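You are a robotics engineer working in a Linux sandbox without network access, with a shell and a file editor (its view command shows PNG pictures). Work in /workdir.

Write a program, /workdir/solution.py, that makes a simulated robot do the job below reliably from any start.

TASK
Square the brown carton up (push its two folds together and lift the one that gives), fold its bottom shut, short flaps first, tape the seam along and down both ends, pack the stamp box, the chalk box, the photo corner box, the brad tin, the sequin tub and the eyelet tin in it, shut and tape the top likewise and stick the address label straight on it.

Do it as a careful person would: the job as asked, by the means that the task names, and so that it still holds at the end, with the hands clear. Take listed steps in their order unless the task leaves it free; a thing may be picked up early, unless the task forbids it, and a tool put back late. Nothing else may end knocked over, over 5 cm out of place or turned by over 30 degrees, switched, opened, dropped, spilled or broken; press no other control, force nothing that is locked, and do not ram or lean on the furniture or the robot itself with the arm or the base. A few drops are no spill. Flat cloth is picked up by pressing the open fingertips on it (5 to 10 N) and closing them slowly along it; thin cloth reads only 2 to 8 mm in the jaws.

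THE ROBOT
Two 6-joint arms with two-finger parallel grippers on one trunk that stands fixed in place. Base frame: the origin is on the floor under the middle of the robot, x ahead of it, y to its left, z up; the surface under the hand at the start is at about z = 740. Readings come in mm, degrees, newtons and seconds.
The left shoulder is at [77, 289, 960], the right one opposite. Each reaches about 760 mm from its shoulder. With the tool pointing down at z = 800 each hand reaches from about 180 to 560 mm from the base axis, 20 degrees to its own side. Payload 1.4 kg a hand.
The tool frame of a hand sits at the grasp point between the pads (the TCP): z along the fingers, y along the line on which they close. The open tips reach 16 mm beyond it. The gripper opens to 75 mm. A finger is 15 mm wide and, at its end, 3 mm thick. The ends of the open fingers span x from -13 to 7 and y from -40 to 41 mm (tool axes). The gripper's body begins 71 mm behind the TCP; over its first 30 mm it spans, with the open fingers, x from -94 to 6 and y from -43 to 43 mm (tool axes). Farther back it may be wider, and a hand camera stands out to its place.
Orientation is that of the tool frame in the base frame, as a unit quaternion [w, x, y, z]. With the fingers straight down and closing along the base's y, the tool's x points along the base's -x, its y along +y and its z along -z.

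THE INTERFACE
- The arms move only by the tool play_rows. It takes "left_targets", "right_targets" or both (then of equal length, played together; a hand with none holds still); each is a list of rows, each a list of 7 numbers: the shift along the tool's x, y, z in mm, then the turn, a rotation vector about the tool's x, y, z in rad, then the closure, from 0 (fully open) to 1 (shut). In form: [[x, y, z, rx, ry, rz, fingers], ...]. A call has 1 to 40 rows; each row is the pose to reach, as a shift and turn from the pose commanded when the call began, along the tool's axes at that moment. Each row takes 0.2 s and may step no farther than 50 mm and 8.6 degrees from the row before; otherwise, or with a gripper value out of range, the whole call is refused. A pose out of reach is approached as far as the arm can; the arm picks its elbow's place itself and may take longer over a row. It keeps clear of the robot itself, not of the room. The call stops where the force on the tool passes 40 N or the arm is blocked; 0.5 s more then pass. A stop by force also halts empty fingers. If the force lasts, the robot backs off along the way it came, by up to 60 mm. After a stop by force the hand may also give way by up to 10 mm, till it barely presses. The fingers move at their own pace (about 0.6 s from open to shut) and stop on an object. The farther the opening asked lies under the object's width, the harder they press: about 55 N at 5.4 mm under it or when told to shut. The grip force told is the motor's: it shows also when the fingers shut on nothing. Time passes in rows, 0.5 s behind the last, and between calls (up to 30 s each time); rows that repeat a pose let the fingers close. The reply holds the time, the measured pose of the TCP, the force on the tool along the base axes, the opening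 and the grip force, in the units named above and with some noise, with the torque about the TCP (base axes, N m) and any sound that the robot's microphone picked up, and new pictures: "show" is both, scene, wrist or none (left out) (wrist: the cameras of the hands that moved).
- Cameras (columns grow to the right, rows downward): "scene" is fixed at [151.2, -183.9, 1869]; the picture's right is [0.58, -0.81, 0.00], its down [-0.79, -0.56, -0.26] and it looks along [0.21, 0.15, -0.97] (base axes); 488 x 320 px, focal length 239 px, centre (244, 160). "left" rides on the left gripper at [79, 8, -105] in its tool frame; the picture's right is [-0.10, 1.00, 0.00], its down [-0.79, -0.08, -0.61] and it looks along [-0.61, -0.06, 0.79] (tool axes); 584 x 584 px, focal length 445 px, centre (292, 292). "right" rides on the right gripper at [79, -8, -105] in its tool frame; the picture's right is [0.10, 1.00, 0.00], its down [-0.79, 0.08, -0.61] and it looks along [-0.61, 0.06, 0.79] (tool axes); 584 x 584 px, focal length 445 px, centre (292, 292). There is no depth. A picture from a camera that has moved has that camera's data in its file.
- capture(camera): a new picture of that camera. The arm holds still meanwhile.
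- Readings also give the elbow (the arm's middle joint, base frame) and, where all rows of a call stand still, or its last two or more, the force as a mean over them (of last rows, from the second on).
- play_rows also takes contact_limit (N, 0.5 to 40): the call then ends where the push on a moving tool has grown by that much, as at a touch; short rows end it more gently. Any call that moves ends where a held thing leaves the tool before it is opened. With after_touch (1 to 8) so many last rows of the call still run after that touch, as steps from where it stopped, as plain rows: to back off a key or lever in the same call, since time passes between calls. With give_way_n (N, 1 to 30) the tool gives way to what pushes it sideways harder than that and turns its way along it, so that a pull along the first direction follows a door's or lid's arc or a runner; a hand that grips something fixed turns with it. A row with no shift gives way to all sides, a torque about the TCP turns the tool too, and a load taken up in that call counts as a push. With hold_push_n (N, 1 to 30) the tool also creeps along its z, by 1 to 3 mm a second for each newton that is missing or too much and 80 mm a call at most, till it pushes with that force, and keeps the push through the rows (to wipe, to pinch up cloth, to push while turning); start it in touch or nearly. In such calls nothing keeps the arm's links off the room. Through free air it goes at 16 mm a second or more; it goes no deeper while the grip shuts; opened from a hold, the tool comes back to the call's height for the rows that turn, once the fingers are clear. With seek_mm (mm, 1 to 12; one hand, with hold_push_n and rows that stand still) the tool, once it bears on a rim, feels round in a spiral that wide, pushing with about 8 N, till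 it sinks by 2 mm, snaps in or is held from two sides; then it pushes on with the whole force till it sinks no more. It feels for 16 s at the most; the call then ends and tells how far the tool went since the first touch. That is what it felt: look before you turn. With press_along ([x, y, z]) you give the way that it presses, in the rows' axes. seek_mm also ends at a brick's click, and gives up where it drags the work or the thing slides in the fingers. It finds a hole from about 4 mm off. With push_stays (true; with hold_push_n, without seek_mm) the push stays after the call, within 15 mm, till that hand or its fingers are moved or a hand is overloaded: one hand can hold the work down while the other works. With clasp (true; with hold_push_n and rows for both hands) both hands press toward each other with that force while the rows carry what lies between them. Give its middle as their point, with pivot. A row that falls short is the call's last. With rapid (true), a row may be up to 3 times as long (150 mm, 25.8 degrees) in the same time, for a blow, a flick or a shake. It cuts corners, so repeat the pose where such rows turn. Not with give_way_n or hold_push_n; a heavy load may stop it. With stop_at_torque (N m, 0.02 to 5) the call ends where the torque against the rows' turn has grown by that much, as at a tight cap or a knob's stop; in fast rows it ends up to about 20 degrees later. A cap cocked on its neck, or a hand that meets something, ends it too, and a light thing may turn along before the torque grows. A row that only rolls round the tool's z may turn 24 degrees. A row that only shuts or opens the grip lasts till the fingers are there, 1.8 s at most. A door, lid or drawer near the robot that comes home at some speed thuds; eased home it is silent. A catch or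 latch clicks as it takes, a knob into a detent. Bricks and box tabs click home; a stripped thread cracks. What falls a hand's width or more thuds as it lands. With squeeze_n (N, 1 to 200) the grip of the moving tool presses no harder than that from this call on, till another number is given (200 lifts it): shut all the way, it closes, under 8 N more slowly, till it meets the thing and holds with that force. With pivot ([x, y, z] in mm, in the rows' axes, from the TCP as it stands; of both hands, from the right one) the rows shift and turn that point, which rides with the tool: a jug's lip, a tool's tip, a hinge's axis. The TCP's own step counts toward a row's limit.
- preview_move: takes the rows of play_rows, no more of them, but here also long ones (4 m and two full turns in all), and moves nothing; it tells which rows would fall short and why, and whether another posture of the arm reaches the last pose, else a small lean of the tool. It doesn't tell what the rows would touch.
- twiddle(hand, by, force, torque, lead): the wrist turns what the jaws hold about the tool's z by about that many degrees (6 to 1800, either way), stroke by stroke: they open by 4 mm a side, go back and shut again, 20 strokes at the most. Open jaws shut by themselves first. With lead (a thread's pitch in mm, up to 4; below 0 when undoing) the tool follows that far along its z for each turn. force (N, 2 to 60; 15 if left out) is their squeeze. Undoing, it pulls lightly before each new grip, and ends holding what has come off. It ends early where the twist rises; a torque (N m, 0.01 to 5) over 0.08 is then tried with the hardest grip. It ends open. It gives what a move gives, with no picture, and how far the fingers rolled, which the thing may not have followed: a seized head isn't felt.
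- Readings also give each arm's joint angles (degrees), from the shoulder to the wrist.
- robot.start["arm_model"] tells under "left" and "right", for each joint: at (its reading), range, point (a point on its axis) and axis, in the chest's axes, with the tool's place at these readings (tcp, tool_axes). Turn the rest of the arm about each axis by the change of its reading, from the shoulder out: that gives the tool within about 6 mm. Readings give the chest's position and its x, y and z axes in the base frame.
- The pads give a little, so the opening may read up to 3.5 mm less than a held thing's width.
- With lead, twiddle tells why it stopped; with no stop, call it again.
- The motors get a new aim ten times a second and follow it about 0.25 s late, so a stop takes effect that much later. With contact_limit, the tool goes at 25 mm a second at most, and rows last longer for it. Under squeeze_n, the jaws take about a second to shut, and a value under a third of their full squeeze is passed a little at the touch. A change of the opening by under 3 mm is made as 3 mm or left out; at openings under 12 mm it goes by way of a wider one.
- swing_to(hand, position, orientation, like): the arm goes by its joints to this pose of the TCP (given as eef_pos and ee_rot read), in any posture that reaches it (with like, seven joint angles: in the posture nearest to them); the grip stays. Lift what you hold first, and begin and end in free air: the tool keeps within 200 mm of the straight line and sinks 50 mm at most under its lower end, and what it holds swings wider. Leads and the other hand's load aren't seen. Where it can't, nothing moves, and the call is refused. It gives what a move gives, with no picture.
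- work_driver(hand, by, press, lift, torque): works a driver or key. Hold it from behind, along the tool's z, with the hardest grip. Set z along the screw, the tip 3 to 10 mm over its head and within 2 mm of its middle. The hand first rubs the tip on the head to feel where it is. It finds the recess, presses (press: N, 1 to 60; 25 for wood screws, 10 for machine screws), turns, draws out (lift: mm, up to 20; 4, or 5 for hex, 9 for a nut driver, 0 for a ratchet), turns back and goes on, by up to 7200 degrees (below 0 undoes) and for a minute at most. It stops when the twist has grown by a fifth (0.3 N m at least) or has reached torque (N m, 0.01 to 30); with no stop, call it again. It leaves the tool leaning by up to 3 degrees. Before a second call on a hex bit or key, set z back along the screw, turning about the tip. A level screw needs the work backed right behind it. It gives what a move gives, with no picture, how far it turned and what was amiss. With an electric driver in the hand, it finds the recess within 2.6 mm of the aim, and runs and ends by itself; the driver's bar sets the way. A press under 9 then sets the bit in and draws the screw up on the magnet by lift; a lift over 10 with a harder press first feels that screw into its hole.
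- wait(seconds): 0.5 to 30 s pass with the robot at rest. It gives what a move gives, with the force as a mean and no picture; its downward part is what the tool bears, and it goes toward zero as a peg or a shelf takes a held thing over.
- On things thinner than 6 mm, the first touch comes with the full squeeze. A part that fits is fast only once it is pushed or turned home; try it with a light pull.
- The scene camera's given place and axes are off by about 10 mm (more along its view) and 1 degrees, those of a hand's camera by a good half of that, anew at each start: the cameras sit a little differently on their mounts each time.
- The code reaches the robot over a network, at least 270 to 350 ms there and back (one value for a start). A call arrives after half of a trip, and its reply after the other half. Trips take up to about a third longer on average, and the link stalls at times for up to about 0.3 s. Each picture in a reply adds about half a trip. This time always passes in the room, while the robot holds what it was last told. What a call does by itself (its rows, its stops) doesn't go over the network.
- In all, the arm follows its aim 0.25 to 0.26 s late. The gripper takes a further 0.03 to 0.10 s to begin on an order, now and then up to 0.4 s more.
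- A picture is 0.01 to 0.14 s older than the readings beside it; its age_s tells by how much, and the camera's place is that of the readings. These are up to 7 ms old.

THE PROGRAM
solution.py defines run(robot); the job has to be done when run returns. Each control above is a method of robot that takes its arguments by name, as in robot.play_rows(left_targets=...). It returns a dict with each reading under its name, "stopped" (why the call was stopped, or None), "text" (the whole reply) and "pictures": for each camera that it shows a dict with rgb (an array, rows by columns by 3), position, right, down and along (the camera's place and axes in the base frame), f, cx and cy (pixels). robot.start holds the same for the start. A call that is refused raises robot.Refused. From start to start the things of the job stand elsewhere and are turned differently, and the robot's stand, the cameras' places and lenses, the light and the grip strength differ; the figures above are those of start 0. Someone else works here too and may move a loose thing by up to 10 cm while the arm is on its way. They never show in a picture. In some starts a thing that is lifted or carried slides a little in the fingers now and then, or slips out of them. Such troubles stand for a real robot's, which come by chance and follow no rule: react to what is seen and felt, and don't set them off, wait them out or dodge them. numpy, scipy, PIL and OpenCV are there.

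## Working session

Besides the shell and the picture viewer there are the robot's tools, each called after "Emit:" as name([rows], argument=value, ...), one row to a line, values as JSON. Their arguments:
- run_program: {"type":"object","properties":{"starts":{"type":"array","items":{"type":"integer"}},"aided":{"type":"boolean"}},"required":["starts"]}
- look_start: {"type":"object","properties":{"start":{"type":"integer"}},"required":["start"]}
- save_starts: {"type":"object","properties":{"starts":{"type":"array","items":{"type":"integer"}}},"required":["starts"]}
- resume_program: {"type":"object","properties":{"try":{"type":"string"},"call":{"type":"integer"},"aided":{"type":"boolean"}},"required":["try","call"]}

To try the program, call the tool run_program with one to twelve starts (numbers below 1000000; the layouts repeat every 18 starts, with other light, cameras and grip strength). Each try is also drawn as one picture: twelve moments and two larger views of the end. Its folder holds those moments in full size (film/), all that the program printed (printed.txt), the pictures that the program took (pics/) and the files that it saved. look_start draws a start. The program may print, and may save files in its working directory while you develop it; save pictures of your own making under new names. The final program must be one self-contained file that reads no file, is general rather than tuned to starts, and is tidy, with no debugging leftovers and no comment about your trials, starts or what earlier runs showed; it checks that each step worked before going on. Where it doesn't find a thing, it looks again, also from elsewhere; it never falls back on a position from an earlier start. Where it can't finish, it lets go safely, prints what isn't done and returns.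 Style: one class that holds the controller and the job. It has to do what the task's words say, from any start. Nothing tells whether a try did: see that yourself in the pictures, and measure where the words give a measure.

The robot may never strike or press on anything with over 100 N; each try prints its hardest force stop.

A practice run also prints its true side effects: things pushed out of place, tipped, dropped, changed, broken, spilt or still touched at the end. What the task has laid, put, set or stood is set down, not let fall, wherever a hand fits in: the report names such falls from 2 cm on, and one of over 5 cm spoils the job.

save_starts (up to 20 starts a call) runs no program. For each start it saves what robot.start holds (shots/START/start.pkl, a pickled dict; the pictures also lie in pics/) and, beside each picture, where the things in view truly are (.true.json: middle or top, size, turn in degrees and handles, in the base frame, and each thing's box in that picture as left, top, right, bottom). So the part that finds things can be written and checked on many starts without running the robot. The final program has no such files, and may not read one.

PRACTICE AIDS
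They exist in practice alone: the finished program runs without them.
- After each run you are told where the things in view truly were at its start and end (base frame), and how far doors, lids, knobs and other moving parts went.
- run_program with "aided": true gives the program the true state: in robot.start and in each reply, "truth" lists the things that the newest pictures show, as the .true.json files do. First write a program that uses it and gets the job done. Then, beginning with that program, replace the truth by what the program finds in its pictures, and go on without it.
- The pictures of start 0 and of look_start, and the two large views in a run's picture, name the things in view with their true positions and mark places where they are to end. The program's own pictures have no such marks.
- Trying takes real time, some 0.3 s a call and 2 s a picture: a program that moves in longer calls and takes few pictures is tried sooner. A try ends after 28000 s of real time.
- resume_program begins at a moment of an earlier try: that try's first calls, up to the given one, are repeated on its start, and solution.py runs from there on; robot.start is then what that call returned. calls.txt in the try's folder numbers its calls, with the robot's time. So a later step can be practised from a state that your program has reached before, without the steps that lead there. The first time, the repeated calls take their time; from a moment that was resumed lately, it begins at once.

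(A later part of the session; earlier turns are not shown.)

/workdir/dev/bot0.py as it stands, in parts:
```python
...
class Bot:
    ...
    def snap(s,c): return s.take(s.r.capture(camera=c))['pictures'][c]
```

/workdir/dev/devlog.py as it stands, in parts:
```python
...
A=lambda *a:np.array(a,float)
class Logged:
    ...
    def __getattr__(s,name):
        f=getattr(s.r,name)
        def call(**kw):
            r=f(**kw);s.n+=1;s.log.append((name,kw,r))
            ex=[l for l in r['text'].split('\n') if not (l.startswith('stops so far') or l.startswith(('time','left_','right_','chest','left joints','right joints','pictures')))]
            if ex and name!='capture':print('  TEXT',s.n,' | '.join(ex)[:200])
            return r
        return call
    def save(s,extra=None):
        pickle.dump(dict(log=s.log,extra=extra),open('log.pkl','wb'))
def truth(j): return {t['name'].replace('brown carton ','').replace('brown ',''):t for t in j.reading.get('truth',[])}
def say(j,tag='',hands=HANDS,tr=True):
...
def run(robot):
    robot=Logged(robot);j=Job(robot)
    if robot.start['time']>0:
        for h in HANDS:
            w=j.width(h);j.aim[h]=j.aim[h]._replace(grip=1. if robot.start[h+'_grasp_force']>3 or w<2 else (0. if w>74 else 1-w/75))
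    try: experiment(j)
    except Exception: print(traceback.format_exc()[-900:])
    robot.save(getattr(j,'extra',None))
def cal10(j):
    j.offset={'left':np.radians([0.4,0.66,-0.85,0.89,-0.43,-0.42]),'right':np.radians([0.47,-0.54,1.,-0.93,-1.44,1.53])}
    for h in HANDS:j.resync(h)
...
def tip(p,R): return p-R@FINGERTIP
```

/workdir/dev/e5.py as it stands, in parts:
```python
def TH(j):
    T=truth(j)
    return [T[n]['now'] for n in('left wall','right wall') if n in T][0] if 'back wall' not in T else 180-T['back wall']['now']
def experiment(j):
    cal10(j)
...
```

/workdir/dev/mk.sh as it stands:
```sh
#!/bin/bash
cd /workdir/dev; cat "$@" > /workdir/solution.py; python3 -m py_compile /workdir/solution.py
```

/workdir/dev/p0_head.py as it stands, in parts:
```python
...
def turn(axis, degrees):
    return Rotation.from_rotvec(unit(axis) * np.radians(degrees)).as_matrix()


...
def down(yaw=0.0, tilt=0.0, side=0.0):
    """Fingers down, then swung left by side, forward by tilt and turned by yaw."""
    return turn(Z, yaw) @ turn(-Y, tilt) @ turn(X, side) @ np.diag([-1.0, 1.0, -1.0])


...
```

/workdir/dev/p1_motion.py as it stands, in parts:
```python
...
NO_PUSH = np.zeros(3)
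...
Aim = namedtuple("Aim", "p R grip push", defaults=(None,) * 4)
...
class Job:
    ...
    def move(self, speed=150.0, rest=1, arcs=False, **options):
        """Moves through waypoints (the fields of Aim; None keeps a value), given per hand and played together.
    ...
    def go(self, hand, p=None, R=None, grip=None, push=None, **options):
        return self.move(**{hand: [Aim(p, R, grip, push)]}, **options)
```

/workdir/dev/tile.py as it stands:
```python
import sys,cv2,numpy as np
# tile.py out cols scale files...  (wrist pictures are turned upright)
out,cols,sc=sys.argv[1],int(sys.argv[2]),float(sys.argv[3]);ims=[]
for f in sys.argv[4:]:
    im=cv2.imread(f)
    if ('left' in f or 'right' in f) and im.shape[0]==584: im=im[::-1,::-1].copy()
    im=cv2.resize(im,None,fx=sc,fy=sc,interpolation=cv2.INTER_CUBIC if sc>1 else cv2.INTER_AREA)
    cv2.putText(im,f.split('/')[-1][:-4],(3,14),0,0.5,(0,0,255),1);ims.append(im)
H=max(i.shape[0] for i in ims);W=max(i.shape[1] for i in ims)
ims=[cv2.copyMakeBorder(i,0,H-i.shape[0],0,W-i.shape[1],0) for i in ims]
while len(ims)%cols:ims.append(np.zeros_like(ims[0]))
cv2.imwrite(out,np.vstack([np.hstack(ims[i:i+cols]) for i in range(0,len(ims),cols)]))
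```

View /workdir/v/a.png

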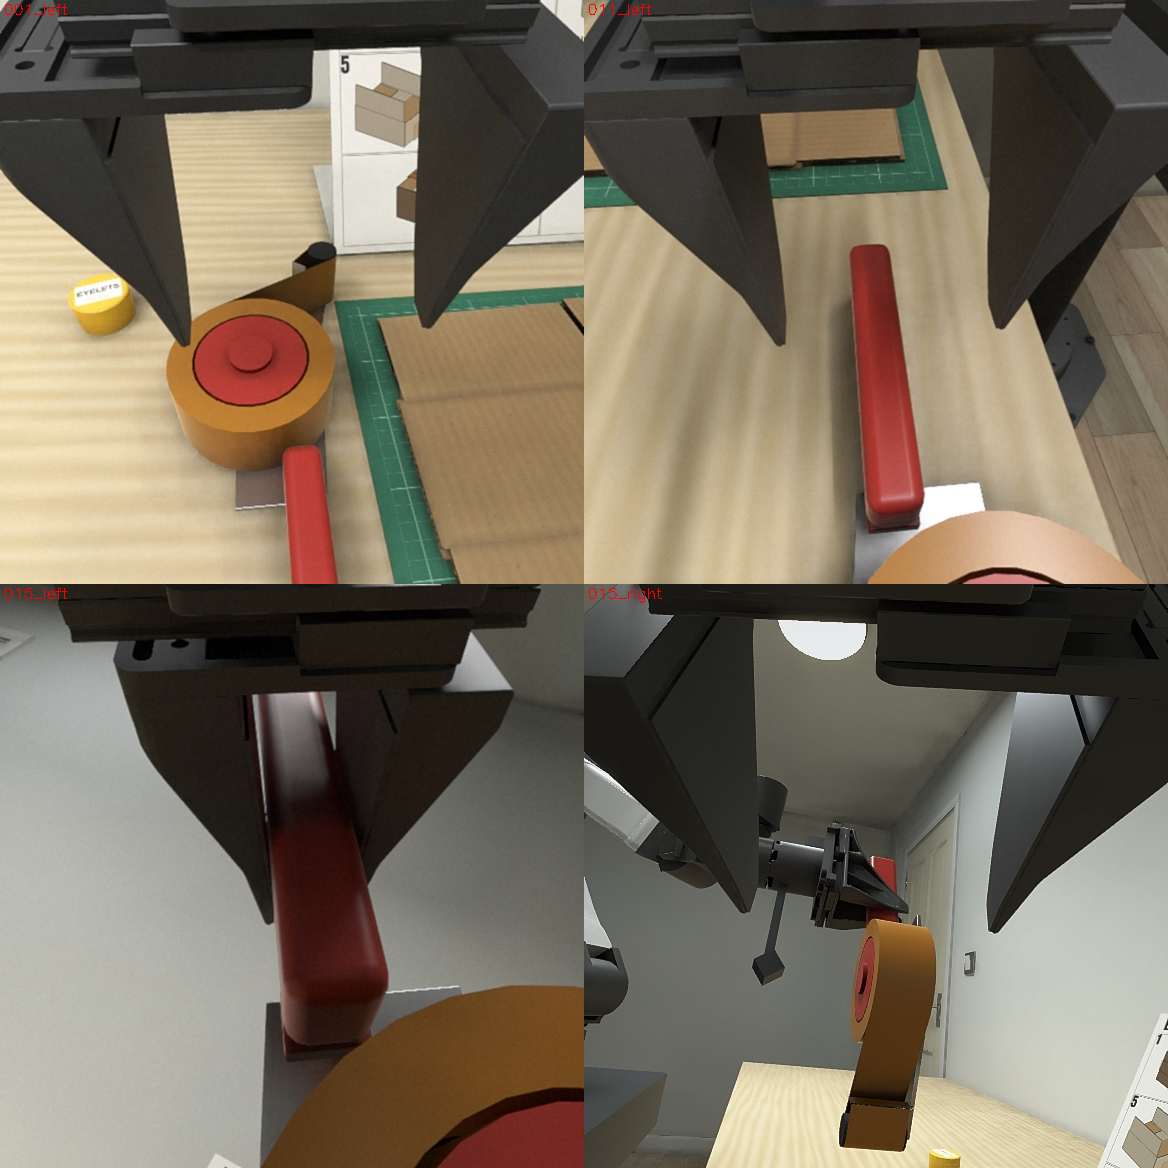

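```bash
cd /workdir/dev; python3 - <<'EOF'
s=open('devlog.py').read()
s=s.replace("""        def call(**kw):
            r=f(**kw)""","""        def call(**kw):
            s.snap()
            r=f(**kw)""")
s=s.replace("""    def save(s,extra=None):
""","""    def snap(s):
        d={k:v for k,v in s.j.__dict__.items() if k not in('robot','reading','extra')}
        d['aim']={h:tuple(a) for h,a in d['aim'].items()}
        s.states[s.key()]=pickle.dumps(d)
    def key(s):
        r=s.j.reading;return (round(r['time'],1),)+tuple(np.round(r['left_eef_pos']))+tuple(np.round(r['right_eef_pos']))
    def save(s,extra=None):
        s.snap();pickle.dump(s.states,open('states.pkl','wb'))
""").replace("s.n=0","s.n=0;s.states={}")
a=s.index("    if robot.start['time']>0:");b=s.index("    try: experiment(j)")
s=s[:a]+"""    robot.j=j;j.resumed=False
    if robot.start['time']>0:
        import glob
        k=np.array(robot.key());best=(9,None)
        for f in sorted(glob.glob('/workdir/runs/*/states.pkl'))[::-1]:
            for kk,v in pickle.load(open(f,'rb')).items():
                d=np.abs(np.array(kk)-k).max()
                if d<best[0]:best=(d,v,f)
            if best[0]<0.3:break
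        if best[1] is None:print('NO STATE')
        else:
            j.__dict__.update(pickle.loads(best[1]));j.aim={h:Aim(*a) for h,a in j.aim.items()};print('state',best[0],best[2]);j.resumed=True
"""+s[b:]
s+="""def TH(j):
    T=truth(j)
    return [T[n]['now'] for n in('left wall','right wall') if n in T][0] if 'back wall' not in T else 180-T['back wall']['now']
"""
open('devlog.py','w').write(s)
EOF
cat > e8.py <<'EOF'
def park(j):
    R=down(0)
    j.go('left',A(345,305,850),R,0.2,arcs=True)
    j.go('left',A(345,305,762),speed=80);j.go('left',grip=1,rest=4)
    j.load['left']=(4.5,A(-100,15,-5))
    j.move(left=[(A(345,305,790),),(A(330,450,790),down(90))],speed=120)
    j.load['left']=(0,A(-100,15,-5))
    j.go('left',A(330,450,762),speed=60,rest=1);j.go('left',grip=0.1,rest=3);j.go('left',A(330,450,860))
def experiment(j):
    cal10(j);park(j)
    R=down(0)
    a,b=A(425,180,752),A(425,-100,755)
    j.move(left=[(tip(a+50*Z,R),R,1)],right=[(tip(b+50*Z,R),R,1)],arcs=True)
    j.move(left=[(tip(a,R),R,1,-4*Z)],right=[(tip(b,R),R,1,-4*Z)],speed=60,show='scene');say(j,'press')
    j.move(left=[(tip(a+A(-40,10,0),R),R,1,A(-2,1,-4))],right=[(tip(b+A(0,10,0),R),R,1,A(0,1,-4))],speed=40,rest=2,show='scene');say(j,'drag')
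    j.move(left=[(tip(a+A(-25,20,0),R),R,1,A(1,1,-4))],right=[(tip(b+A(-25,20,0),R),R,1,A(-2,1,-4))],speed=40,rest=2,show='scene');say(j,'drag')
    j.move(left=[(None,None,1,NO_PUSH),(j.aim['left'].p+50*Z,)],right=[(None,None,1,NO_PUSH),(j.aim['right'].p+50*Z,)],show='scene');say(j,'up')
    c=truth(j)['carton'];x=c['centre'][0];yl=c['centre'][1]+110;yh=yl-220
    RL=down(0,0,-36);RR=down(0,0,0)
    j.move(left=[(tip(A(x,yl+12,790),RL),RL,1)],right=[(tip(A(x,yh-172,790),RR),RR,1)])
    j.move(left=[(tip(A(x,yl+6,742),RL),RL,1,-2*Z)],right=[(tip(A(x,yh-170,742),RR),RR,1)],speed=60)
    F=24
    j.move(left=[(tip(A(x,yl-5,742),RL),RL,1,A(0,-F,-3))],right=[(tip(A(x,yh-157,742),RR),RR,1,A(0,F,0))],speed=40,rest=1);say(j,str(F))
    def corner(th):
        t=np.radians(th);e=np.arctan2(160*np.sin(t),220+160*np.cos(t))
        return A(x,yh-160*np.cos(t),745+160*np.sin(t)),A(0,np.cos(e),-np.sin(e))
    def rp(th,F,tilt=0,deep=0,s=0):
        R=down(0,tilt,s);c,d=corner(th)
        return (tip(c+A(0,-3-deep*.2,-4-deep),R),R,1,F*d)
    def lp(F): return (tip(A(x,yl+2-F*.3,742),RL),RL,1,A(0,-F,-2))
    j.move(right=[rp(5,F),rp(10,20),rp(15,14)],left=[lp(F),lp(20),lp(14)],speed=25,rest=1,show='scene');say(j,'15')
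    if TH(j)<8:return
    j.move(right=[rp(22,10),rp(30,7),rp(45,5,10,4),rp(60,4,20,8),rp(75,4,25,8),rp(90,4,30,8)],left=[lp(10),lp(7),lp(4)],speed=50,rest=1,show='scene');say(j,'90')
    j.move(right=[rp(t,0,t/3,8) for t in(75,60,45,30,22)],left=[lp(1)],speed=80,rest=1,show='scene');say(j,'rest')
    def nest(th,F,out=0,dn=0):
        c,d=corner(th);R=down(0,0,np.clip(90-th/2,30,62))
        depth=min(20/np.tan(np.radians(th/2))-4/np.sin(np.radians(th/2)),35)
        return (tip(c+(depth-out)*R[:,2],R),R,1-40/75,F*d-dn*Z)
    j.move(right=[(j.aim['right'].p-30*Y,),nest(33,0,60)],speed=100,show='both');say(j,'before nest')
    j.move(right=[nest(33,0),nest(45,2),nest(60,3),nest(75,4),nest(90,4),nest(98,4,0,3)],left=[lp(2),lp(3)],speed=50,show='both');say(j,'98')
    j.move(left=[(tip(A(x,yl+20,752),RL),RL,1,NO_PUSH),(tip(A(x,yl+160,850),RL),RL)],speed=100,show='scene');say(j,'left away')
    for th in(115,130,142):
        j.move(right=[nest(th,3,0,3)],speed=50,show='scene');say(j,str(th))
    j.move(right=[nest(t,0) for t in(130,115,100,85)]+[nest(75,0,40)],speed=50,show='both');say(j,'released')
EOF
./mk.sh p0_head.py p1_motion.py devlog.py e8.py
```

```text
(no output)
```

Emit:
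run_program(starts=[10], aided=true)

```text
start 10: the program ran to its end; ended at 78 s after 25 calls; force stops 0; side effects: swap carton right is still touched; swap carton back is still touched; swap carton left is still touched; picture: runs/021_start10/film.png
truly, at the start (base frame, mm): brown carton middle [425.0, 120.0, 743.0], turned -90.0 degrees; stamp box middle [292.0, -210.0, 756.0], turned -115.0 degrees; brown carton inside top [380.0, 120.0, 825.0], turned -90.0 degrees; chalk box middle [455.0, -221.0, 752.0], turned 52.0 degrees; photo corner box middle [447.0, -447.0, 757.0], turned -46.0 degrees; brad tin middle [598.0, -246.0, 752.0], turned -57.0 degrees; sequin tub middle [318.0, -399.0, 759.0], turned -71.0 degrees; eyelet tin middle [584.0, 459.0, 755.0], turned -74.0 degrees; address label middle [545.0, -358.0, 815.0], turned -90.0 degrees; brown carton left bottom flap middle [338.0, 150.0, 750.0], turned to 0.0 degrees (shut 90.0, open 0.0); brown carton front bottom flap middle [334.0, 120.0, 743.0], turned to 0.0 degrees (shut 90.0, open 0.0); brown carton left wall middle [425.0, 150.0, 750.0], turned to 2.0 degrees (shut 90.0, open 0.0); brown carton back bottom flap middle [334.0, -40.0, 753.0], turned to 0.0 degrees (shut 90.0, open 0.0); brown carton back wall middle [425.0, -40.0, 753.0], turned to 178.0 degrees (shut 90.0, open 0.0); brown carton left top flap middle [512.0, 150.0, 750.0], turned to 0.0 degrees (shut 90.0, open 0.0); brown carton front top flap middle [516.0, 120.0, 743.0], turned to 0.0 degrees (shut 90.0, open 0.0)
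truly, at the end (base frame, mm): brown carton middle [424.0, 251.0, 743.0], turned -90.0 degrees; stamp box middle [292.0, -210.0, 756.0], turned -115.0 degrees; chalk box middle [455.0, -221.0, 752.0], turned 52.0 degrees; photo corner box middle [447.0, -447.0, 757.0], turned -46.0 degrees; eyelet tin middle [592.0, 478.0, 755.0], turned -83.0 degrees; address label middle [545.0, -358.0, 815.0], turned -90.0 degrees; brown carton left wall middle [425.0, 347.0, 824.0], turned to 78.5 degrees (shut 90.0, open 0.0); brown carton right wall middle [424.0, 123.0, 823.0], turned to 78.5 degrees (shut 90.0, open 0.0); brown carton left bottom flap middle [337.0, 347.0, 824.0], turned to 0.1 degrees (shut 90.0, open 0.0); brown carton back wall middle [424.0, 219.0, 904.0], turned to 101.5 degrees (shut 90.0, open 0.0); brown carton left top flap middle [512.0, 346.0, 824.0], turned to 0.8 degrees (shut 90.0, open 0.0); brown carton right bottom flap middle [336.0, 124.0, 823.0], turned to 0.0 degrees (shut 90.0, open 0.0); brown carton right top flap middle [511.0, 123.0, 823.0], turned to 0.0 degrees (shut 90.0, open 0.0); brown carton back bottom flap middle [333.0, 220.0, 904.0], turned to 0.0 degrees (shut 90.0, open 0.0); brown carton back top flap middle [516.0, 219.0, 904.0], turned to 0.0 degrees (shut 90.0, open 0.0); brown carton front bottom flap middle [333.0, 251.0, 744.0], turned to 0.5 degrees (shut 90.0, open 0.0)
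truly, parts that move: brown carton left bottom flap turns from 90 (shut) to 0 (open) degrees: 0 at the start, 0 to 0.1 on the way, 0.1 at the end; brown carton front bottom flap turns from 90 (shut) to 0 (open) degrees: 0 at the start, 0 to 0.5 on the way, 0.5 at the end; brown carton left wall turns from 90 (shut) to 0 (open) degrees: 2 at the start, 2 to 96.1 on the way, 78.5 at the end; brown carton back bottom flap turns from 90 (shut) to 0 (open) degrees: 0 at the start, 0 to 0 on the way, 0 at the end; brown carton back wall turns from 90 (shut) to 0 (open) degrees: 178 at the start, 83.9 to 178 on the way, 101.5 at the end; brown carton left top flap turns from 90 (shut) to 0 (open) degrees: 0 at the start, 0 to 0.8 on the way, 0.8 at the end; brown carton front top flap turns from 90 (shut) to 0 (open) degrees: 0 at the start, 0 to 1.1 on the way, 1 at the end; brown carton back top flap turns from 90 (shut) to 0 (open) degrees: 0 at the start, 0 to 0 on the way, 0 at the end
-3.] w0
      bB:0 bT:0 bW:164 fB:0 lB:0 lT:0 lW:16 rB:0 carton[415.0, 135.0, 743.0] y-91.0 t0
[17 90] t=50 | l p[407. 259. 754.] e[-4.5 -2.6 -1.1] er1.0 F[-6.  0.  1.] w0 | r p[397.  36. 902.] e[-7.2  9.6 -4.4] er2.5 F[-6. -9.  0.] w0
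      bT:0 bW:84 fB:0 lB:0 lT:0 lW:96 rB:0 rW:96 carton[406.0, 137.0, 744.0] y-96.0 t1
[18 rest] t=54 | l p[408. 260. 754.] e[-3.9 -1.8 -1.3] er0.7 F[-7. -3.  2.] w0 | r p[ 407. -126.  806.] e[-2.8 -3.8 -2.9] er0.9 F[-4. -1.  2.] w0
      bT:0 bW:145 fB:0 fT:0 lB:0 lT:0 lW:35 rB:0 carton[413.0, 139.0, 743.0] y-92.0 t0
[19 before nest] t=58 | l p[409. 260. 754.] e[-3.4 -1.8 -1.3] er0.7 F[-6. -1.  3.] w0 | r p[ 412. -140.  850.] e[ 0.1 -0.8 -0.9] er0.5 F[-8.  2.  1.] w40
      bW:145 fB:0 fT:0 lB:0 lT:0 lW:35 rB:0 rT:0 rW:35 carton[413.0, 139.0, 743.0] y-92.0 t0
[20 98] t=66 | l p[411. 271. 752.] e[-1.3  9.4 -2.6] er1.2 F[-2.  6.  4.] w0 | r p[438.  18. 943.] e[ 26.1 -32.2  36.9] er4.2 F[ -3. -25.  17.] w45
      bB:0 bT:0 bW:129 fB:0 fT:1 lB:0 lT:0 lW:51 rB:0 rT:0 rW:51 carton[426.0, 156.0, 776.0] y-86.0 t17
  TEXT 21 stopped in row 6 (right hand): the held thing left the tool; the commanded pose is now the measured one
[21 left away] t=68 | l p[415. 364. 770.] e[-0.6  0.9 -0.4] er0.2 F[-1.  5. -4.] w0 | r p[416.  49. 909.] e[ 4.2 -1.8  2.7] er0.9 F[-0. -2.  3.] w35
      bB:0 bT:0 bW:150 fB:0 lB:0 lT:0 lW:30 rB:0 rT:0 rW:30 carton[421.0, 248.0, 781.0] y-91.0 t12
[22 115] t=71 | l p[417. 363. 772.] e[1.1 0.1 1.3] er1.4 F[0. 3. 1.] w0 | r p[419.  85. 911.] e[ 7.3 -9.5 14.4] er1.2 F[-11. -11.  -1.] w41
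      bB:0 bT:0 bW:124 fB:0 fT:1 lB:0 lT:0 lW:56 rB:0 rT:0 rW:56 carton[423.0, 250.0, 753.0] y-91.0 t6
[23 130] t=73 | l p[416. 368. 772.] e[0.1 4.6 0.7] er0.7 F[ 0.  4. -0.] w0 | r p[423. 112. 906.] e[ 10.8 -16.4  29.2] er2.0 F[-11. -16.   2.] w46
      bB:0 bT:0 bW:108 fB:0 fT:1 lB:0 lT:0 lW:72 rB:0 rT:0 rW:72 carton[424.0, 251.0, 743.0] y-90.0 t1
[24 142] t=75 | l p[415. 372. 771.] e[-0.1  8.5 -0.2] er1.1 F[0. 4. 0.] w0 | r p[423. 147. 911.] e[11.2 -3.3 56.2] er4.9 F[ -8. -12.   9.] w43
      bB:0 bT:0 bW:91 fB:0 lB:0 lT:0 lW:89 rB:0 rT:0 rW:89 carton[424.0, 251.0, 743.0] y-90.0 t0
  TEXT 25 stopped in row 5 (right hand): the held thing left the tool; the commanded pose is now the measured one
[25 released] t=78 | l p[415. 371. 771.] e[0.  7.4 0.2] er0.9 F[0. 0. 0.] w0 | r p[423. 118. 911.] e[ 0.2 -0.8  0.6] er0.1 F[0. 0. 1.] w40
      bB:0 bT:0 bW:102 fB:0 lB:0 lT:1 lW:78 rB:0 rT:0 rW:78 carton[424.0, 251.0, 743.0] y-90.0 t0
```

```bash
cd /workdir/runs/021_start10; head -16 printed.txt; ls film; python3 ../../dev/tile.py ../../v/a.png 2 1 film/07* film/08* pics/020_right.png pics/021_right.png || ls pics
```

```text
[9 press] t=26 | l p[418. 178. 768.] e[-6.7 -1.5  0. ] er1.2 F[-0. -1.  7.] w0 | r p[ 421. -104.  768.] e[-4.5 -3.8 -2.7] er1.3 F[2. 2. 8.] w0
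      bB:0 bT:0 bW:178 fB:0 fT:0 lB:0 lT:0 lW:2 carton[425.0, 120.0, 745.0] y-90.0 t1
[10 drag] t=29 | l p[380. 189. 766.] e[-4.9 -0.7 -2.2] er1.0 F[ 9. -3.  1.] w0 | r p[426. -88. 770.] e[ 1.3  1.5 -0.8] er0.4 F[-8. -6.  5.] w0
      bB:0 bT:0 bW:178 fB:0 fT:0 lB:0 lT:0 lW:2 carton[398.0, 132.0, 743.0] y-81.0 t0
[11 drag] t=31 | l p[407. 201. 769.] e[7.4 0.7 0.7] er1.6 F[-7.  1.  5.] w0 | r p[394. -82. 768.] e[-6.5 -1.8 -2.7] er1.2 F[8. 2. 2.] w0
      bB:0 bT:0 bW:178 fB:0 fT:0 lB:0 lT:0 lW:2 carton[412.0, 141.0, 745.0] y-93.0 t1
[12 up] t=33 | l p[405. 201. 821.] e[5.2 0.9 3.3] er0.6 F[-0. -1. -3.] w0 | r p[402. -79. 821.] e[1.7 1.4 0.2] er0.9 F[-0. -1. -3.] w0
      bB:0 bT:0 bW:178 fB:0 lB:0 lT:0 lW:2 carton[412.0, 141.0, 743.0] y-93.0 t0
[15 24] t=41 | l p[407. 249. 756.] e[-4.6 -6.2  1.4] er2.4 F[ 6. 28.  4.] w0 | r p[ 416. -129.  760.] e[ 4.4 -3.1  2.1] er1.9 F[-10. -32.   1.] w0
      bB:0 bT:0 bW:178 fB:0 lB:0 lT:0 lW:2 carton[414.0, 135.0, 743.0] y-92.0 t0
[16 15] t=44 | l p[407. 251. 756.] e[-5.  -7.4  1. ] er1.9 F[ 2. 13.  1.] w0 | r p[ 419. -127.  795.] e[ 7.3 -0.9 -3.2] er1.6 F[  2. -16.  -3.] w0
      bB:0 bT:0 bW:164 fB:0 lB:0 lT:0 lW:16 rB:0 carton[415.0, 135.0, 743.0] y-91.0 t0
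[17 90] t=50 | l p[407. 259. 754.] e[-4.5 -2.6 -1.1] er1.0 F[-6.  0.  1.] w0 | r p[397.  36. 902.] e[-7.2  9.6 -4.4] er2.5 F[-6. -9.  0.] w0
      bT:0 bW:84 fB:0 lB:0 lT:0 lW:96 rB:0 rW:96 carton[406.0, 137.0, 744.0] y-96.0 t1
[18 rest] t=54 | l p[408. 260. 754.] e[-3.9 -1.8 -1.3] er0.7 F[-7. -3.  2.] w0 | r p[ 407. -126.  806.] e[-2.8 -3.8 -2.9] er0.9 F[-4. -1.  2.] w0
      bT:0 bW:145 fB:0 fT:0 lB:0 lT:0 lW:35 rB:0 carton[413.0, 139.0, 743.0] y-92.0 t0
00_0s.png
01_13s.png
02_19s.png
03_29s.png
04_33s.png
05_44s.png
06_49s.png
07_58s.png
08_68s.png
09_73s.png
10_75s.png
11_78s.png
000_left.json
000_left.png
000_right.json
000_right.png
000_scene.json
000_scene.png
012_scene.json
012_scene.png
013_scene.json
013_scene.png
014_scene.json
014_scene.png
015_scene.json
015_scene.png
020_scene.json
020_scene.png
021_scene.json
021_scene.png
022_scene.json
022_scene.png
023_right.json
023_right.png
023_scene.json
023_scene.png
024_left.json
024_left.png
024_right.json
024_right.png
024_scene.json
024_scene.png
025_scene.json
025_scene.png
026_scene.json
026_scene.png
027_scene.json
027_scene.png
028_scene.json
028_scene.png
029_right.json
029_right.png
029_scene.json
029_scene.png[ WARN:0@0.021] global loadsave.cpp:275 findDecoder imread_('pics/020_right.png'): can't open/read file: check file path/integrity
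Traceback (most recent call last):
  File "/workdir/runs/021_start10/../../dev/tile.py", line 6, in <module>
    if ('left' in f or 'right' in f) and im.shape[0]==584: im=im[::-1,::-1].copy()
                                         ^^^^^^^^
AttributeError: 'NoneType' object has no attribute 'shape'
```

View /workdir/v/a.png

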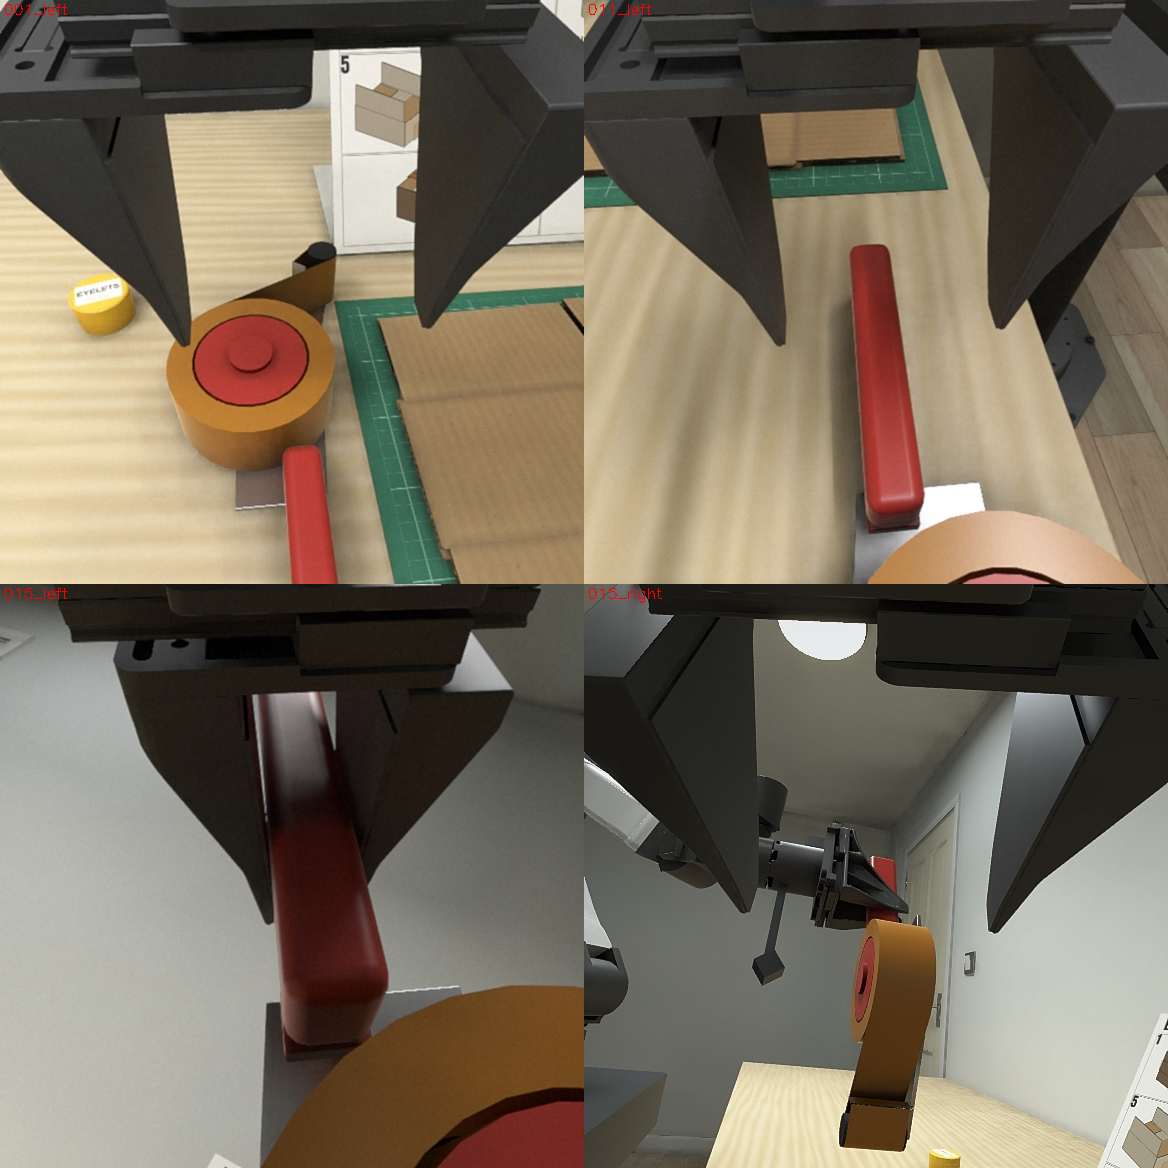

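```bash
cd /workdir/dev; cat > e9.py <<'EOF'
def experiment(j):
    j.go('left',show='scene',rest=0) if False else None
    c=truth(j)['carton'];x=c['centre'][0];yl=c['centre'][1]+110;yh=yl-220
    RL=down(0,0,-48);RR=down(0,0,0);sk=-np.radians(c['yaw']+90)
    xl=x+110*sk;xr=x-270*sk
    j.move(left=[(tip(A(xl,yl+12,790),RL),RL,1)],right=[(tip(A(xr,yh-172,790),RR),RR,1)])
    j.move(left=[(tip(A(xl,yl+6,742),RL),RL,1,-2*Z)],right=[(tip(A(xr,yh-170,742),RR),RR,1)],speed=60)
    F=20
    j.move(left=[(tip(A(xl,yl-3,742),RL),RL,1,A(0,-F,-3))],right=[(tip(A(xr,yh-158,742),RR),RR,1,A(0,F,0))],speed=40,rest=1);say(j,str(F))
    def corner(th):
        t=np.radians(th);e=np.arctan2(160*np.sin(t),220+160*np.cos(t))
        return A(xl+(xr-xl)*max(0,1-th/45),yh-160*np.cos(t),745+160*np.sin(t)),A(0,np.cos(e),-np.sin(e))
    def rp(th,F,dn=0):
        R=down(0,min(25,th/3.),np.clip((th-90)*.6,0,30));c,d=corner(th);deep=np.clip((th-20)/4,0,10);t=np.radians(th)
        p=c+A(0,-3-deep*.2,-4-deep) if th<=90 else c+14*A(0,np.cos(t),-np.sin(t))+6*A(0,-np.sin(t),-np.cos(t))
        return (tip(p,R),R,1,F*d-dn*Z)
    def lp(F,s=-48): R=down(0,0,s);return (tip(A(xl,yl+2-F*.3,742),R),R,1,A(0,-F,-2))
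    j.move(right=[rp(5,F),rp(10,18),rp(15,12)],left=[lp(F),lp(18),lp(12)],speed=25,rest=1,show='scene');say(j,'15')
    if TH(j)<8:return
    j.move(right=[rp(22,9),rp(30,6),rp(45,4),rp(60,3),rp(75,3),rp(90,3)],left=[lp(9),lp(6),lp(4),lp(3,-54),lp(3,-60)],speed=50,rest=1,show='scene');say(j,'90')
    j.move(right=[rp(100,3),rp(110,3,1),rp(120,2,3)],speed=50,show='scene');say(j,'120')
    R=down(0,0,-60)
    j.move(left=[(tip(A(xl,yl+20,752),R),R,1,NO_PUSH),(tip(A(xl,yl+90,790),R),R),(tip(A(xl,yl+170,860),R),R)],speed=100,show='scene');say(j,'left away')
    for th in(132,143):
        j.move(right=[rp(th,1,3)],speed=50,show='scene');say(j,str(th))
    j.move(right=[rp(t,0) for t in(130,115,100,85,72)],speed=50,show='scene');say(j,'released')
EOF
./mk.sh p0_head.py p1_motion.py devlog.py e9.py
```

```text
(no output)
```

Emit:
resume_program(try="021_start10", call=12, aided=true)

```text
start 10: the program ran to its end; ended at 53 s after 6 calls; force stops 0; side effects: swap carton is still touched; swap carton right is still touched; swap carton left is still touched; picture: runs/022_start10/film.png
truly, at the start (base frame, mm): brown carton middle [425.0, 120.0, 743.0], turned -90.0 degrees; stamp box middle [292.0, -210.0, 756.0], turned -115.0 degrees; brown carton inside top [380.0, 120.0, 825.0], turned -90.0 degrees; chalk box middle [455.0, -221.0, 752.0], turned 52.0 degrees; photo corner box middle [447.0, -447.0, 757.0], turned -46.0 degrees; brad tin middle [598.0, -246.0, 752.0], turned -57.0 degrees; sequin tub middle [318.0, -399.0, 759.0], turned -71.0 degrees; eyelet tin middle [584.0, 459.0, 755.0], turned -74.0 degrees; address label middle [545.0, -358.0, 815.0], turned -90.0 degrees; brown carton left bottom flap middle [338.0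, 150.0, 750.0], turned to 0.0 degrees (shut 90.0, open 0.0); brown carton front bottom flap middle [334.0, 120.0, 743.0], turned to 0.0 degrees (shut 90.0, open 0.0); brown carton left wall middle [425.0, 150.0, 750.0], turned to 2.0 degrees (shut 90.0, open 0.0); brown carton back bottom flap middle [334.0, -40.0, 753.0], turned to 0.0 degrees (shut 90.0, open 0.0); brown carton back wall middle [425.0, -40.0, 753.0], turned to 178.0 degrees (shut 90.0, open 0.0); brown carton left top flap middle [512.0, 150.0, 750.0], turned to 0.0 degrees (shut 90.0, open 0.0); brown carton front top flap middle [516.0, 120.0, 743.0], turned to 0.0 degrees (shut 90.0, open 0.0)
truly, at the end (base frame, mm): brown carton middle [417.0, 142.0, 745.0], turned -92.0 degrees; stamp box middle [292.0, -210.0, 756.0], turned -115.0 degrees; brown carton inside top [372.0, 143.0, 827.0], turned -92.0 degrees; photo corner box middle [447.0, -447.0, 757.0], turned -46.0 degrees; eyelet tin middle [592.0, 478.0, 755.0], turned -83.0 degrees; address label middle [545.0, -358.0, 815.0], turned -90.0 degrees; brown carton right wall middle [414.0, 69.0, 817.0], turned to 119.0 degrees (shut 90.0, open 0.0); brown carton left wall middle [421.0, 292.0, 818.0], turned to 119.0 degrees (shut 90.0, open 0.0); brown carton right bottom flap middle [327.0, 71.0, 816.0], turned to 0.0 degrees (shut 90.0, open 0.0); brown carton left bottom flap middle [334.0, 294.0, 818.0], turned to 0.0 degrees (shut 90.0, open 0.0); brown carton right top flap middle [501.0, 66.0, 816.0], turned to 0.0 degrees (shut 90.0, open 0.0); brown carton left top flap middle [509.0, 289.0, 818.0], turned to 0.0 degrees (shut 90.0, open 0.0); brown carton back wall middle [419.0, 218.0, 889.0], turned to 61.0 degrees (shut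 90.0, open 0.0); brown carton front bottom flap middle [325.0, 145.0, 745.0], turned to 0.1 degrees (shut 90.0, open 0.0); brown carton front top flap middle [508.0, 139.0, 745.0], turned to 0.1 degrees (shut 90.0, open 0.0); brown carton back bottom flap middle [328.0, 221.0, 889.0], turned to 0.0 degrees (shut 90.0, open 0.0)
truly, parts that move: brown carton left bottom flap turns from 90 (shut) to 0 (open) degrees: 0 at the start, 0 to 0 on the way, 0 at the end; brown carton front bottom flap turns from 90 (shut) to 0 (open) degrees: 0 at the start, 0 to 0.1 on the way, 0.1 at the end; brown carton left wall turns from 90 (shut) to 0 (open) degrees: 2 at the start, 2 to 119 on the way, 119 at the end; brown carton back bottom flap turns from 90 (shut) to 0 (open) degrees: 0 at the start, 0 to 0 on the way, 0 at the end; brown carton back wall turns from 90 (shut) to 0 (open) degrees: 178 at the start, 61 to 178 on the way, 61 at the end; brown carton left top flap turns from 90 (shut) to 0 (open) degrees: 0 at the start, 0 to 0 on the way, 0 at the end; brown carton front top flap turns from 90 (shut) to 0 (open) degrees: 0 at the start, 0 to 0.1 on the way, 0.1 at the end; brown carton back top flap turns from 90 (shut) to 0 (open) degrees: 0 at the start, 0 to 0 on the way, 0 at the end
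state 0.0 /workdir/runs/021_start10/states.pkl
[3 20] t=40 | l p[414. 255. 753.] e[-3.5 -5.3  0.5] er1.5 F[ 5. 23.  2.] w0 | r p[ 398. -129.  759.] e[-0.1 -2.   0.8] er1.8 F[-10. -27.   2.] w0
      bB:0 bT:0 bW:178 fB:0 lB:0 lT:0 lW:2 carton[413.0, 136.0, 743.0] y-93.0 t0
[4 15] t=43 | l p[414. 255. 753.] e[-3.3 -6.1  0.1] er1.2 F[ 0. 10.  1.] w0 | r p[ 399. -126.  794.] e[-3.8  0.4 -3.9] er1.8 F[ 9. -9. -1.] w0
      bB:0 bT:0 bW:164 fB:0 lB:0 lT:0 lW:16 rB:0 carton[413.0, 136.0, 743.0] y-92.0 t0
[5 90] t=49 | l p[417. 265. 749.] e[-1.1 -0.6 -0.8] er0.7 F[-8. -3.  6.] w0 | r p[410.  33. 905.] e[-0.5  7.2 -0.8] er1.6 F[ -8. -10.  -2.] w0
      bB:0 bT:0 bW:87 lB:0 lT:0 lW:93 rB:0 rW:93 carton[418.0, 142.0, 744.0] y-91.0 t0
[6 120] t=52 | l p[417. 265. 749.] e[-1.1 -0.6 -0.8] er0.6 F[-8. -3.  5.] w0 | r p[401.  82. 869.] e[-10.  -12.1 -18.8] er4.2 F[ 2. -1.  4.] w0
      bW:61 fB:0 fT:0 lB:0 lT:0 lW:119 rB:0 rW:119 carton[417.0, 142.0, 745.0] y-92.0 t1
Traceback (most recent call last):
  File "solution.py", line 334, in run
    try: experiment(j)
         ~~~~~~~~~~^^^
  File "solution.py", line 371, in experiment
    j.move(left=[(tip(A(xl,yl+20,752),R),R,1,NO_PUSH),(tip(A(xl,yl+90,790),R),R),(tip(A(xl,yl+170,860),R),R)],speed=100,show='scene');say(j,'left away')
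    ~~~~~~^^^^^^^^^^^^^^^^^^^^^^^^^^^^^^^^^^^^^^^^^^^^^^^^^^^^^^^^^^^^^^^^^^^^^^^^^^^^^^^^^^^^^^^^^^^^^^^^^^^^^^^^^^^^^^^^^^^^^^^^^^^
  File "solution.py", line 277, in move
    return self.play({hand: path + path[-1:] * rest for hand, path in paths.items()}, **options)
           ~~~~~~~~~^^^^^^^^^^^^^^^^^^^^^^^^^^^^^^^^^^^^^^^^^^^^^^^^^^^^^^^^^^^^^^^^^^^^^^^^^^^^
  File "solution.py", line 195, in play
    raise Trouble(f"the {hand} hand cannot reach {np.round(aim.p)}")
<run_path>.Trouble: the left hand cannot reach [418. 368. 810.]
```

```bash
cd /workdir/dev; cat runs 2>/dev/null; tail -3 ../runs/022_start10/calls.txt; cat > e10.py <<'EOF'
def experiment(j):
    xl=418;yl=252;yh=32
    def rp(th,F,dn=0):
        R=down(0,min(25,th/3.),np.clip((th-90)*.6,0,30));t=np.radians(th)
        p=A(xl,yh-140*np.cos(t),745+140*np.sin(t))+6*A(0,-np.sin(t),-np.cos(t))
        return (tip(p,R),R,1,F*A(0,np.sin(t),np.cos(t))-dn*Z)
    R=down(0,0,-56);R2=down(0,0,-35)
    j.move(left=[(tip(A(xl,yl+15,752),R),R,1,NO_PUSH),(tip(A(xl,yl+60,765),R),R),(tip(A(xl,yl+160,850),R2),R2)],speed=60,show='scene');say(j,'left away')
    for th in(132,143):
        j.move(right=[rp(th,2,1)],speed=50,show='scene');say(j,str(th))
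    j.move(right=[rp(t,0) for t in(130,115,100,85,72)],speed=50,show='scene');say(j,'released')
EOF
./mk.sh p0_head.py p1_motion.py devlog.py e10.py
```

```text
16 43.4 s play_rows
17 49.2 s play_rows
18 52.3 s play_rows
```

Emit:
resume_program(try="022_start10", call=18, aided=true)

```text
start 10: the program ran to its end; ended at 67 s after 4 calls; force stops 0; side effects: none; picture: runs/023_start10/film.png
truly, at the start (base frame, mm): brown carton middle [425.0, 120.0, 743.0], turned -90.0 degrees; stamp box middle [292.0, -210.0, 756.0], turned -115.0 degrees; brown carton inside top [380.0, 120.0, 825.0], turned -90.0 degrees; chalk box middle [455.0, -221.0, 752.0], turned 52.0 degrees; photo corner box middle [447.0, -447.0, 757.0], turned -46.0 degrees; brad tin middle [598.0, -246.0, 752.0], turned -57.0 degrees; sequin tub middle [318.0, -399.0, 759.0], turned -71.0 degrees; eyelet tin middle [584.0, 459.0, 755.0], turned -74.0 degrees; address label middle [545.0, -358.0, 815.0], turned -90.0 degrees; brown carton left bottom flap middle [338.0, 150.0, 750.0], turned to 0.0 degrees (shut 90.0, open 0.0); brown carton front bottom flap middle [334.0, 120.0, 743.0], turned to 0.0 degrees (shut 90.0, open 0.0); brown carton left wall middle [425.0, 150.0, 750.0], turned to 2.0 degrees (shut 90.0, open 0.0); brown carton back bottom flap middle [334.0, -40.0, 753.0], turned to 0.0 degrees (shut 90.0, open 0.0); brown carton back wall middle [425.0, -40.0, 753.0], turned to 178.0 degrees (shut 90.0, open 0.0); brown carton left top flap middle [512.0, 150.0, 750.0], turned to 0.0 degrees (shut 90.0, open 0.0); brown carton front top flap middle [516.0, 120.0, 743.0], turned to 0.0 degrees (shut 90.0, open 0.0)
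truly, at the end (base frame, mm): brown carton middle [417.0, 265.0, 743.0], turned -89.0 degrees; stamp box middle [292.0, -210.0, 756.0], turned -115.0 degrees; chalk box middle [455.0, -221.0, 752.0], turned 52.0 degrees; photo corner box middle [447.0, -447.0, 757.0], turned -46.0 degrees; brad tin middle [598.0, -246.0, 752.0], turned -57.0 degrees; eyelet tin middle [592.0, 478.0, 755.0], turned -83.0 degrees; address label middle [545.0, -358.0, 815.0], turned -90.0 degrees; brown carton left wall middle [416.0, 332.0, 813.0], turned to 56.1 degrees (shut 90.0, open 0.0); brown carton left top flap middle [504.0, 334.0, 813.0], turned to 0.0 degrees (shut 90.0, open 0.0); brown carton left bottom flap middle [329.0, 331.0, 813.0], turned to 0.0 degrees (shut 90.0, open 0.0); brown carton right wall middle [419.0, 109.0, 811.0], turned to 56.1 degrees (shut 90.0, open 0.0); brown carton right bottom flap middle [332.0, 108.0, 810.0], turned to 0.0 degrees (shut 90.0, open 0.0); brown carton right top flap middle [507.0, 110.0, 810.0], turned to 0.0 degrees (shut 90.0, open 0.0); brown carton back wall middle [418.0, 176.0, 880.0], turned to 123.9 degrees (shut 90.0, open 0.0); brown carton front top flap middle [509.0, 267.0, 743.0], turned to 0.0 degrees (shut 90.0, open 0.0); brown carton back bottom flap middle [327.0, 175.0, 880.0], turned to 0.1 degrees (shut 90.0, open 0.0)
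truly, parts that move: brown carton left bottom flap turns from 90 (shut) to 0 (open) degrees: 0 at the start, 0 to 0 on the way, 0 at the end; brown carton front bottom flap turns from 90 (shut) to 0 (open) degrees: 0 at the start, 0 to 0.1 on the way, 0.1 at the end; brown carton left wall turns from 90 (shut) to 0 (open) degrees: 2 at the start, 2 to 119 on the way, 56.1 at the end; brown carton back bottom flap turns from 90 (shut) to 0 (open) degrees: 0 at the start, 0 to 0.1 on the way, 0.1 at the end; brown carton back wall turns from 90 (shut) to 0 (open) degrees: 178 at the start, 61 to 178 on the way, 123.9 at the end; brown carton left top flap turns from 90 (shut) to 0 (open) degrees: 0 at the start, 0 to 0 on the way, 0 at the end; brown carton front top flap turns from 90 (shut) to 0 (open) degrees: 0 at the start, 0 to 0.1 on the way, 0 at the end; brown carton back top flap turns from 90 (shut) to 0 (open) degrees: 0 at the start, 0 to 0.1 on the way, 0.1 at the end
state 1.0 /workdir/runs/022_start10/states.pkl
[1 left away] t=57 | l p[418. 419. 858.] e[ 0.4 -2.2 -5.3] er0.4 F[-0. -1. -4.] w0 | r p[398.  86. 867.] e[-12.8  -7.7 -21.5] er4.2 F[ 0. -0.  4.] w0
      bB:0 bT:0 bW:103 lB:0 lT:0 lW:77 rB:0 rW:77 carton[418.0, 240.0, 743.0] y-92.0 t0
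[2 132] t=59 | l p[418. 419. 858.] e[ 0.3 -1.8 -4.9] er0.5 F[ 1.  0. -3.] w0 | r p[403. 112. 855.] e[ -9.2  -2.3 -10.7] er2.3 F[-1.  1.  4.] w0
      bB:0 bT:0 bW:102 fB:0 lB:0 lT:0 lW:78 rB:0 rW:78 carton[418.0, 258.0, 743.0] y-91.0 t1
[3 143] t=61 | l p[418. 419. 859.] e[ 0.5 -1.7 -4.4] er0.3 F[ 2.  0. -3.] w0 | r p[403. 130. 841.] e[-8.7 -2.2 -5.7] er1.8 F[-1. -2.  5.] w0
      bB:0 bT:0 bW:99 fB:0 lB:0 lT:0 lW:81 rB:0 rW:81 carton[417.0, 265.0, 743.0] y-89.0 t0
[4 released] t=67 | l p[419. 420. 859.] e[ 0.8 -1.1 -3.7] er0.3 F[ 2.  1. -3.] w0 | r p[409. -20. 885.] e[-2.5 -3.  -6.1] er1.0 F[5. 6. 0.] w0
      bB:0 bW:124 fT:0 lB:0 lT:0 lW:56 rB:0 rW:56 carton[417.0, 265.0, 743.0] y-89.0 t0
```

```bash
cd /workdir/dev; cat > e9.py <<'EOF'
def lean(side,tilt=0): return turn(X,side)@down(0,tilt)
def experiment(j):
    c=truth(j)['carton'];x=c['centre'][0];yl=c['centre'][1]+110;yh=yl-220
    sk=-np.radians(c['yaw']+90)
    xl=x+110*sk;xr=x-270*sk
    G=60;S=17;fp=A(0,-G/2,16);j.contact['right']=fp
    def lp(F,s=-45,dy=0,z=742,dn=2): R=lean(s);return (tip(A(xl,yl+2-F*.3+dy,z),R),R,1,A(0,-F,-dn))
    def rp(th,F,dn=0,out=0,up=0):
        R=lean(S,min(25,th/3.));t=np.radians(th);e=np.arctan2(160*np.sin(t),220+160*np.cos(t))
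        top=745+160*np.sin(t)+4;z=max(top-G*np.sin(np.radians(S))-1+3*np.sin(np.radians(min(25,th/3))),742)
        y=yh-160*np.cos(t)-max(4*np.sin(t),(4+(top-4-z)*-np.cos(t))/max(np.sin(t),.3) if th>76 else 0)
        return (A(xl+(xr-xl)*max(0,1-th/45),y-out+.2*F,z+up)-R@fp,R,1-G/75,F*A(0,np.cos(e),-np.sin(e))-dn*Z)
    j.move(left=[lp(0,dy=10,z=790,dn=0)],right=[rp(2,0,0,12,50)])
    j.move(left=[lp(0,dy=4)],right=[rp(2,0,0,10)],speed=60)
    F=20
    j.move(left=[lp(F)],right=[rp(2,F)],speed=40,rest=1);say(j,str(F))
    j.move(right=[rp(8,F),rp(13,18),rp(18,12)],left=[lp(F),lp(18),lp(12)],speed=25,rest=1,show='scene');say(j,'18')
    if TH(j)<8:return
    j.move(right=[rp(24,9),rp(30,6),rp(45,4),rp(60,3),rp(75,3),rp(90,3,2)],left=[lp(9),lp(6),lp(4),lp(3)],speed=60,rest=1,show='scene');say(j,'90')
    j.move(left=[lp(2,-35,0,762,0)],speed=40)
    yl-=120;yh-=120
    j.move(left=[lp(4,-35,0,762,0)],right=[rp(90,3,0)],speed=60,show='scene');say(j,'slid')
    j.move(right=[rp(98,3,7)],speed=40)
    j.move(left=[lp(0,-35,40,770,0),lp(0,-35,170,860,0)],speed=100,show='scene');say(j,'left away')
    for th in(115,132,145):
        j.move(right=[rp(th-8,2,6),rp(th,1,6)],speed=50,show='scene');say(j,str(th))
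    j.move(right=[rp(130,0,3),rp(115,0,1),rp(100,0),rp(85,0),rp(85,0,0,20,20)],speed=50,show='scene');say(j,'released')
EOF
./mk.sh p0_head.py p1_motion.py devlog.py e9.py
```

```text
(no output)
```

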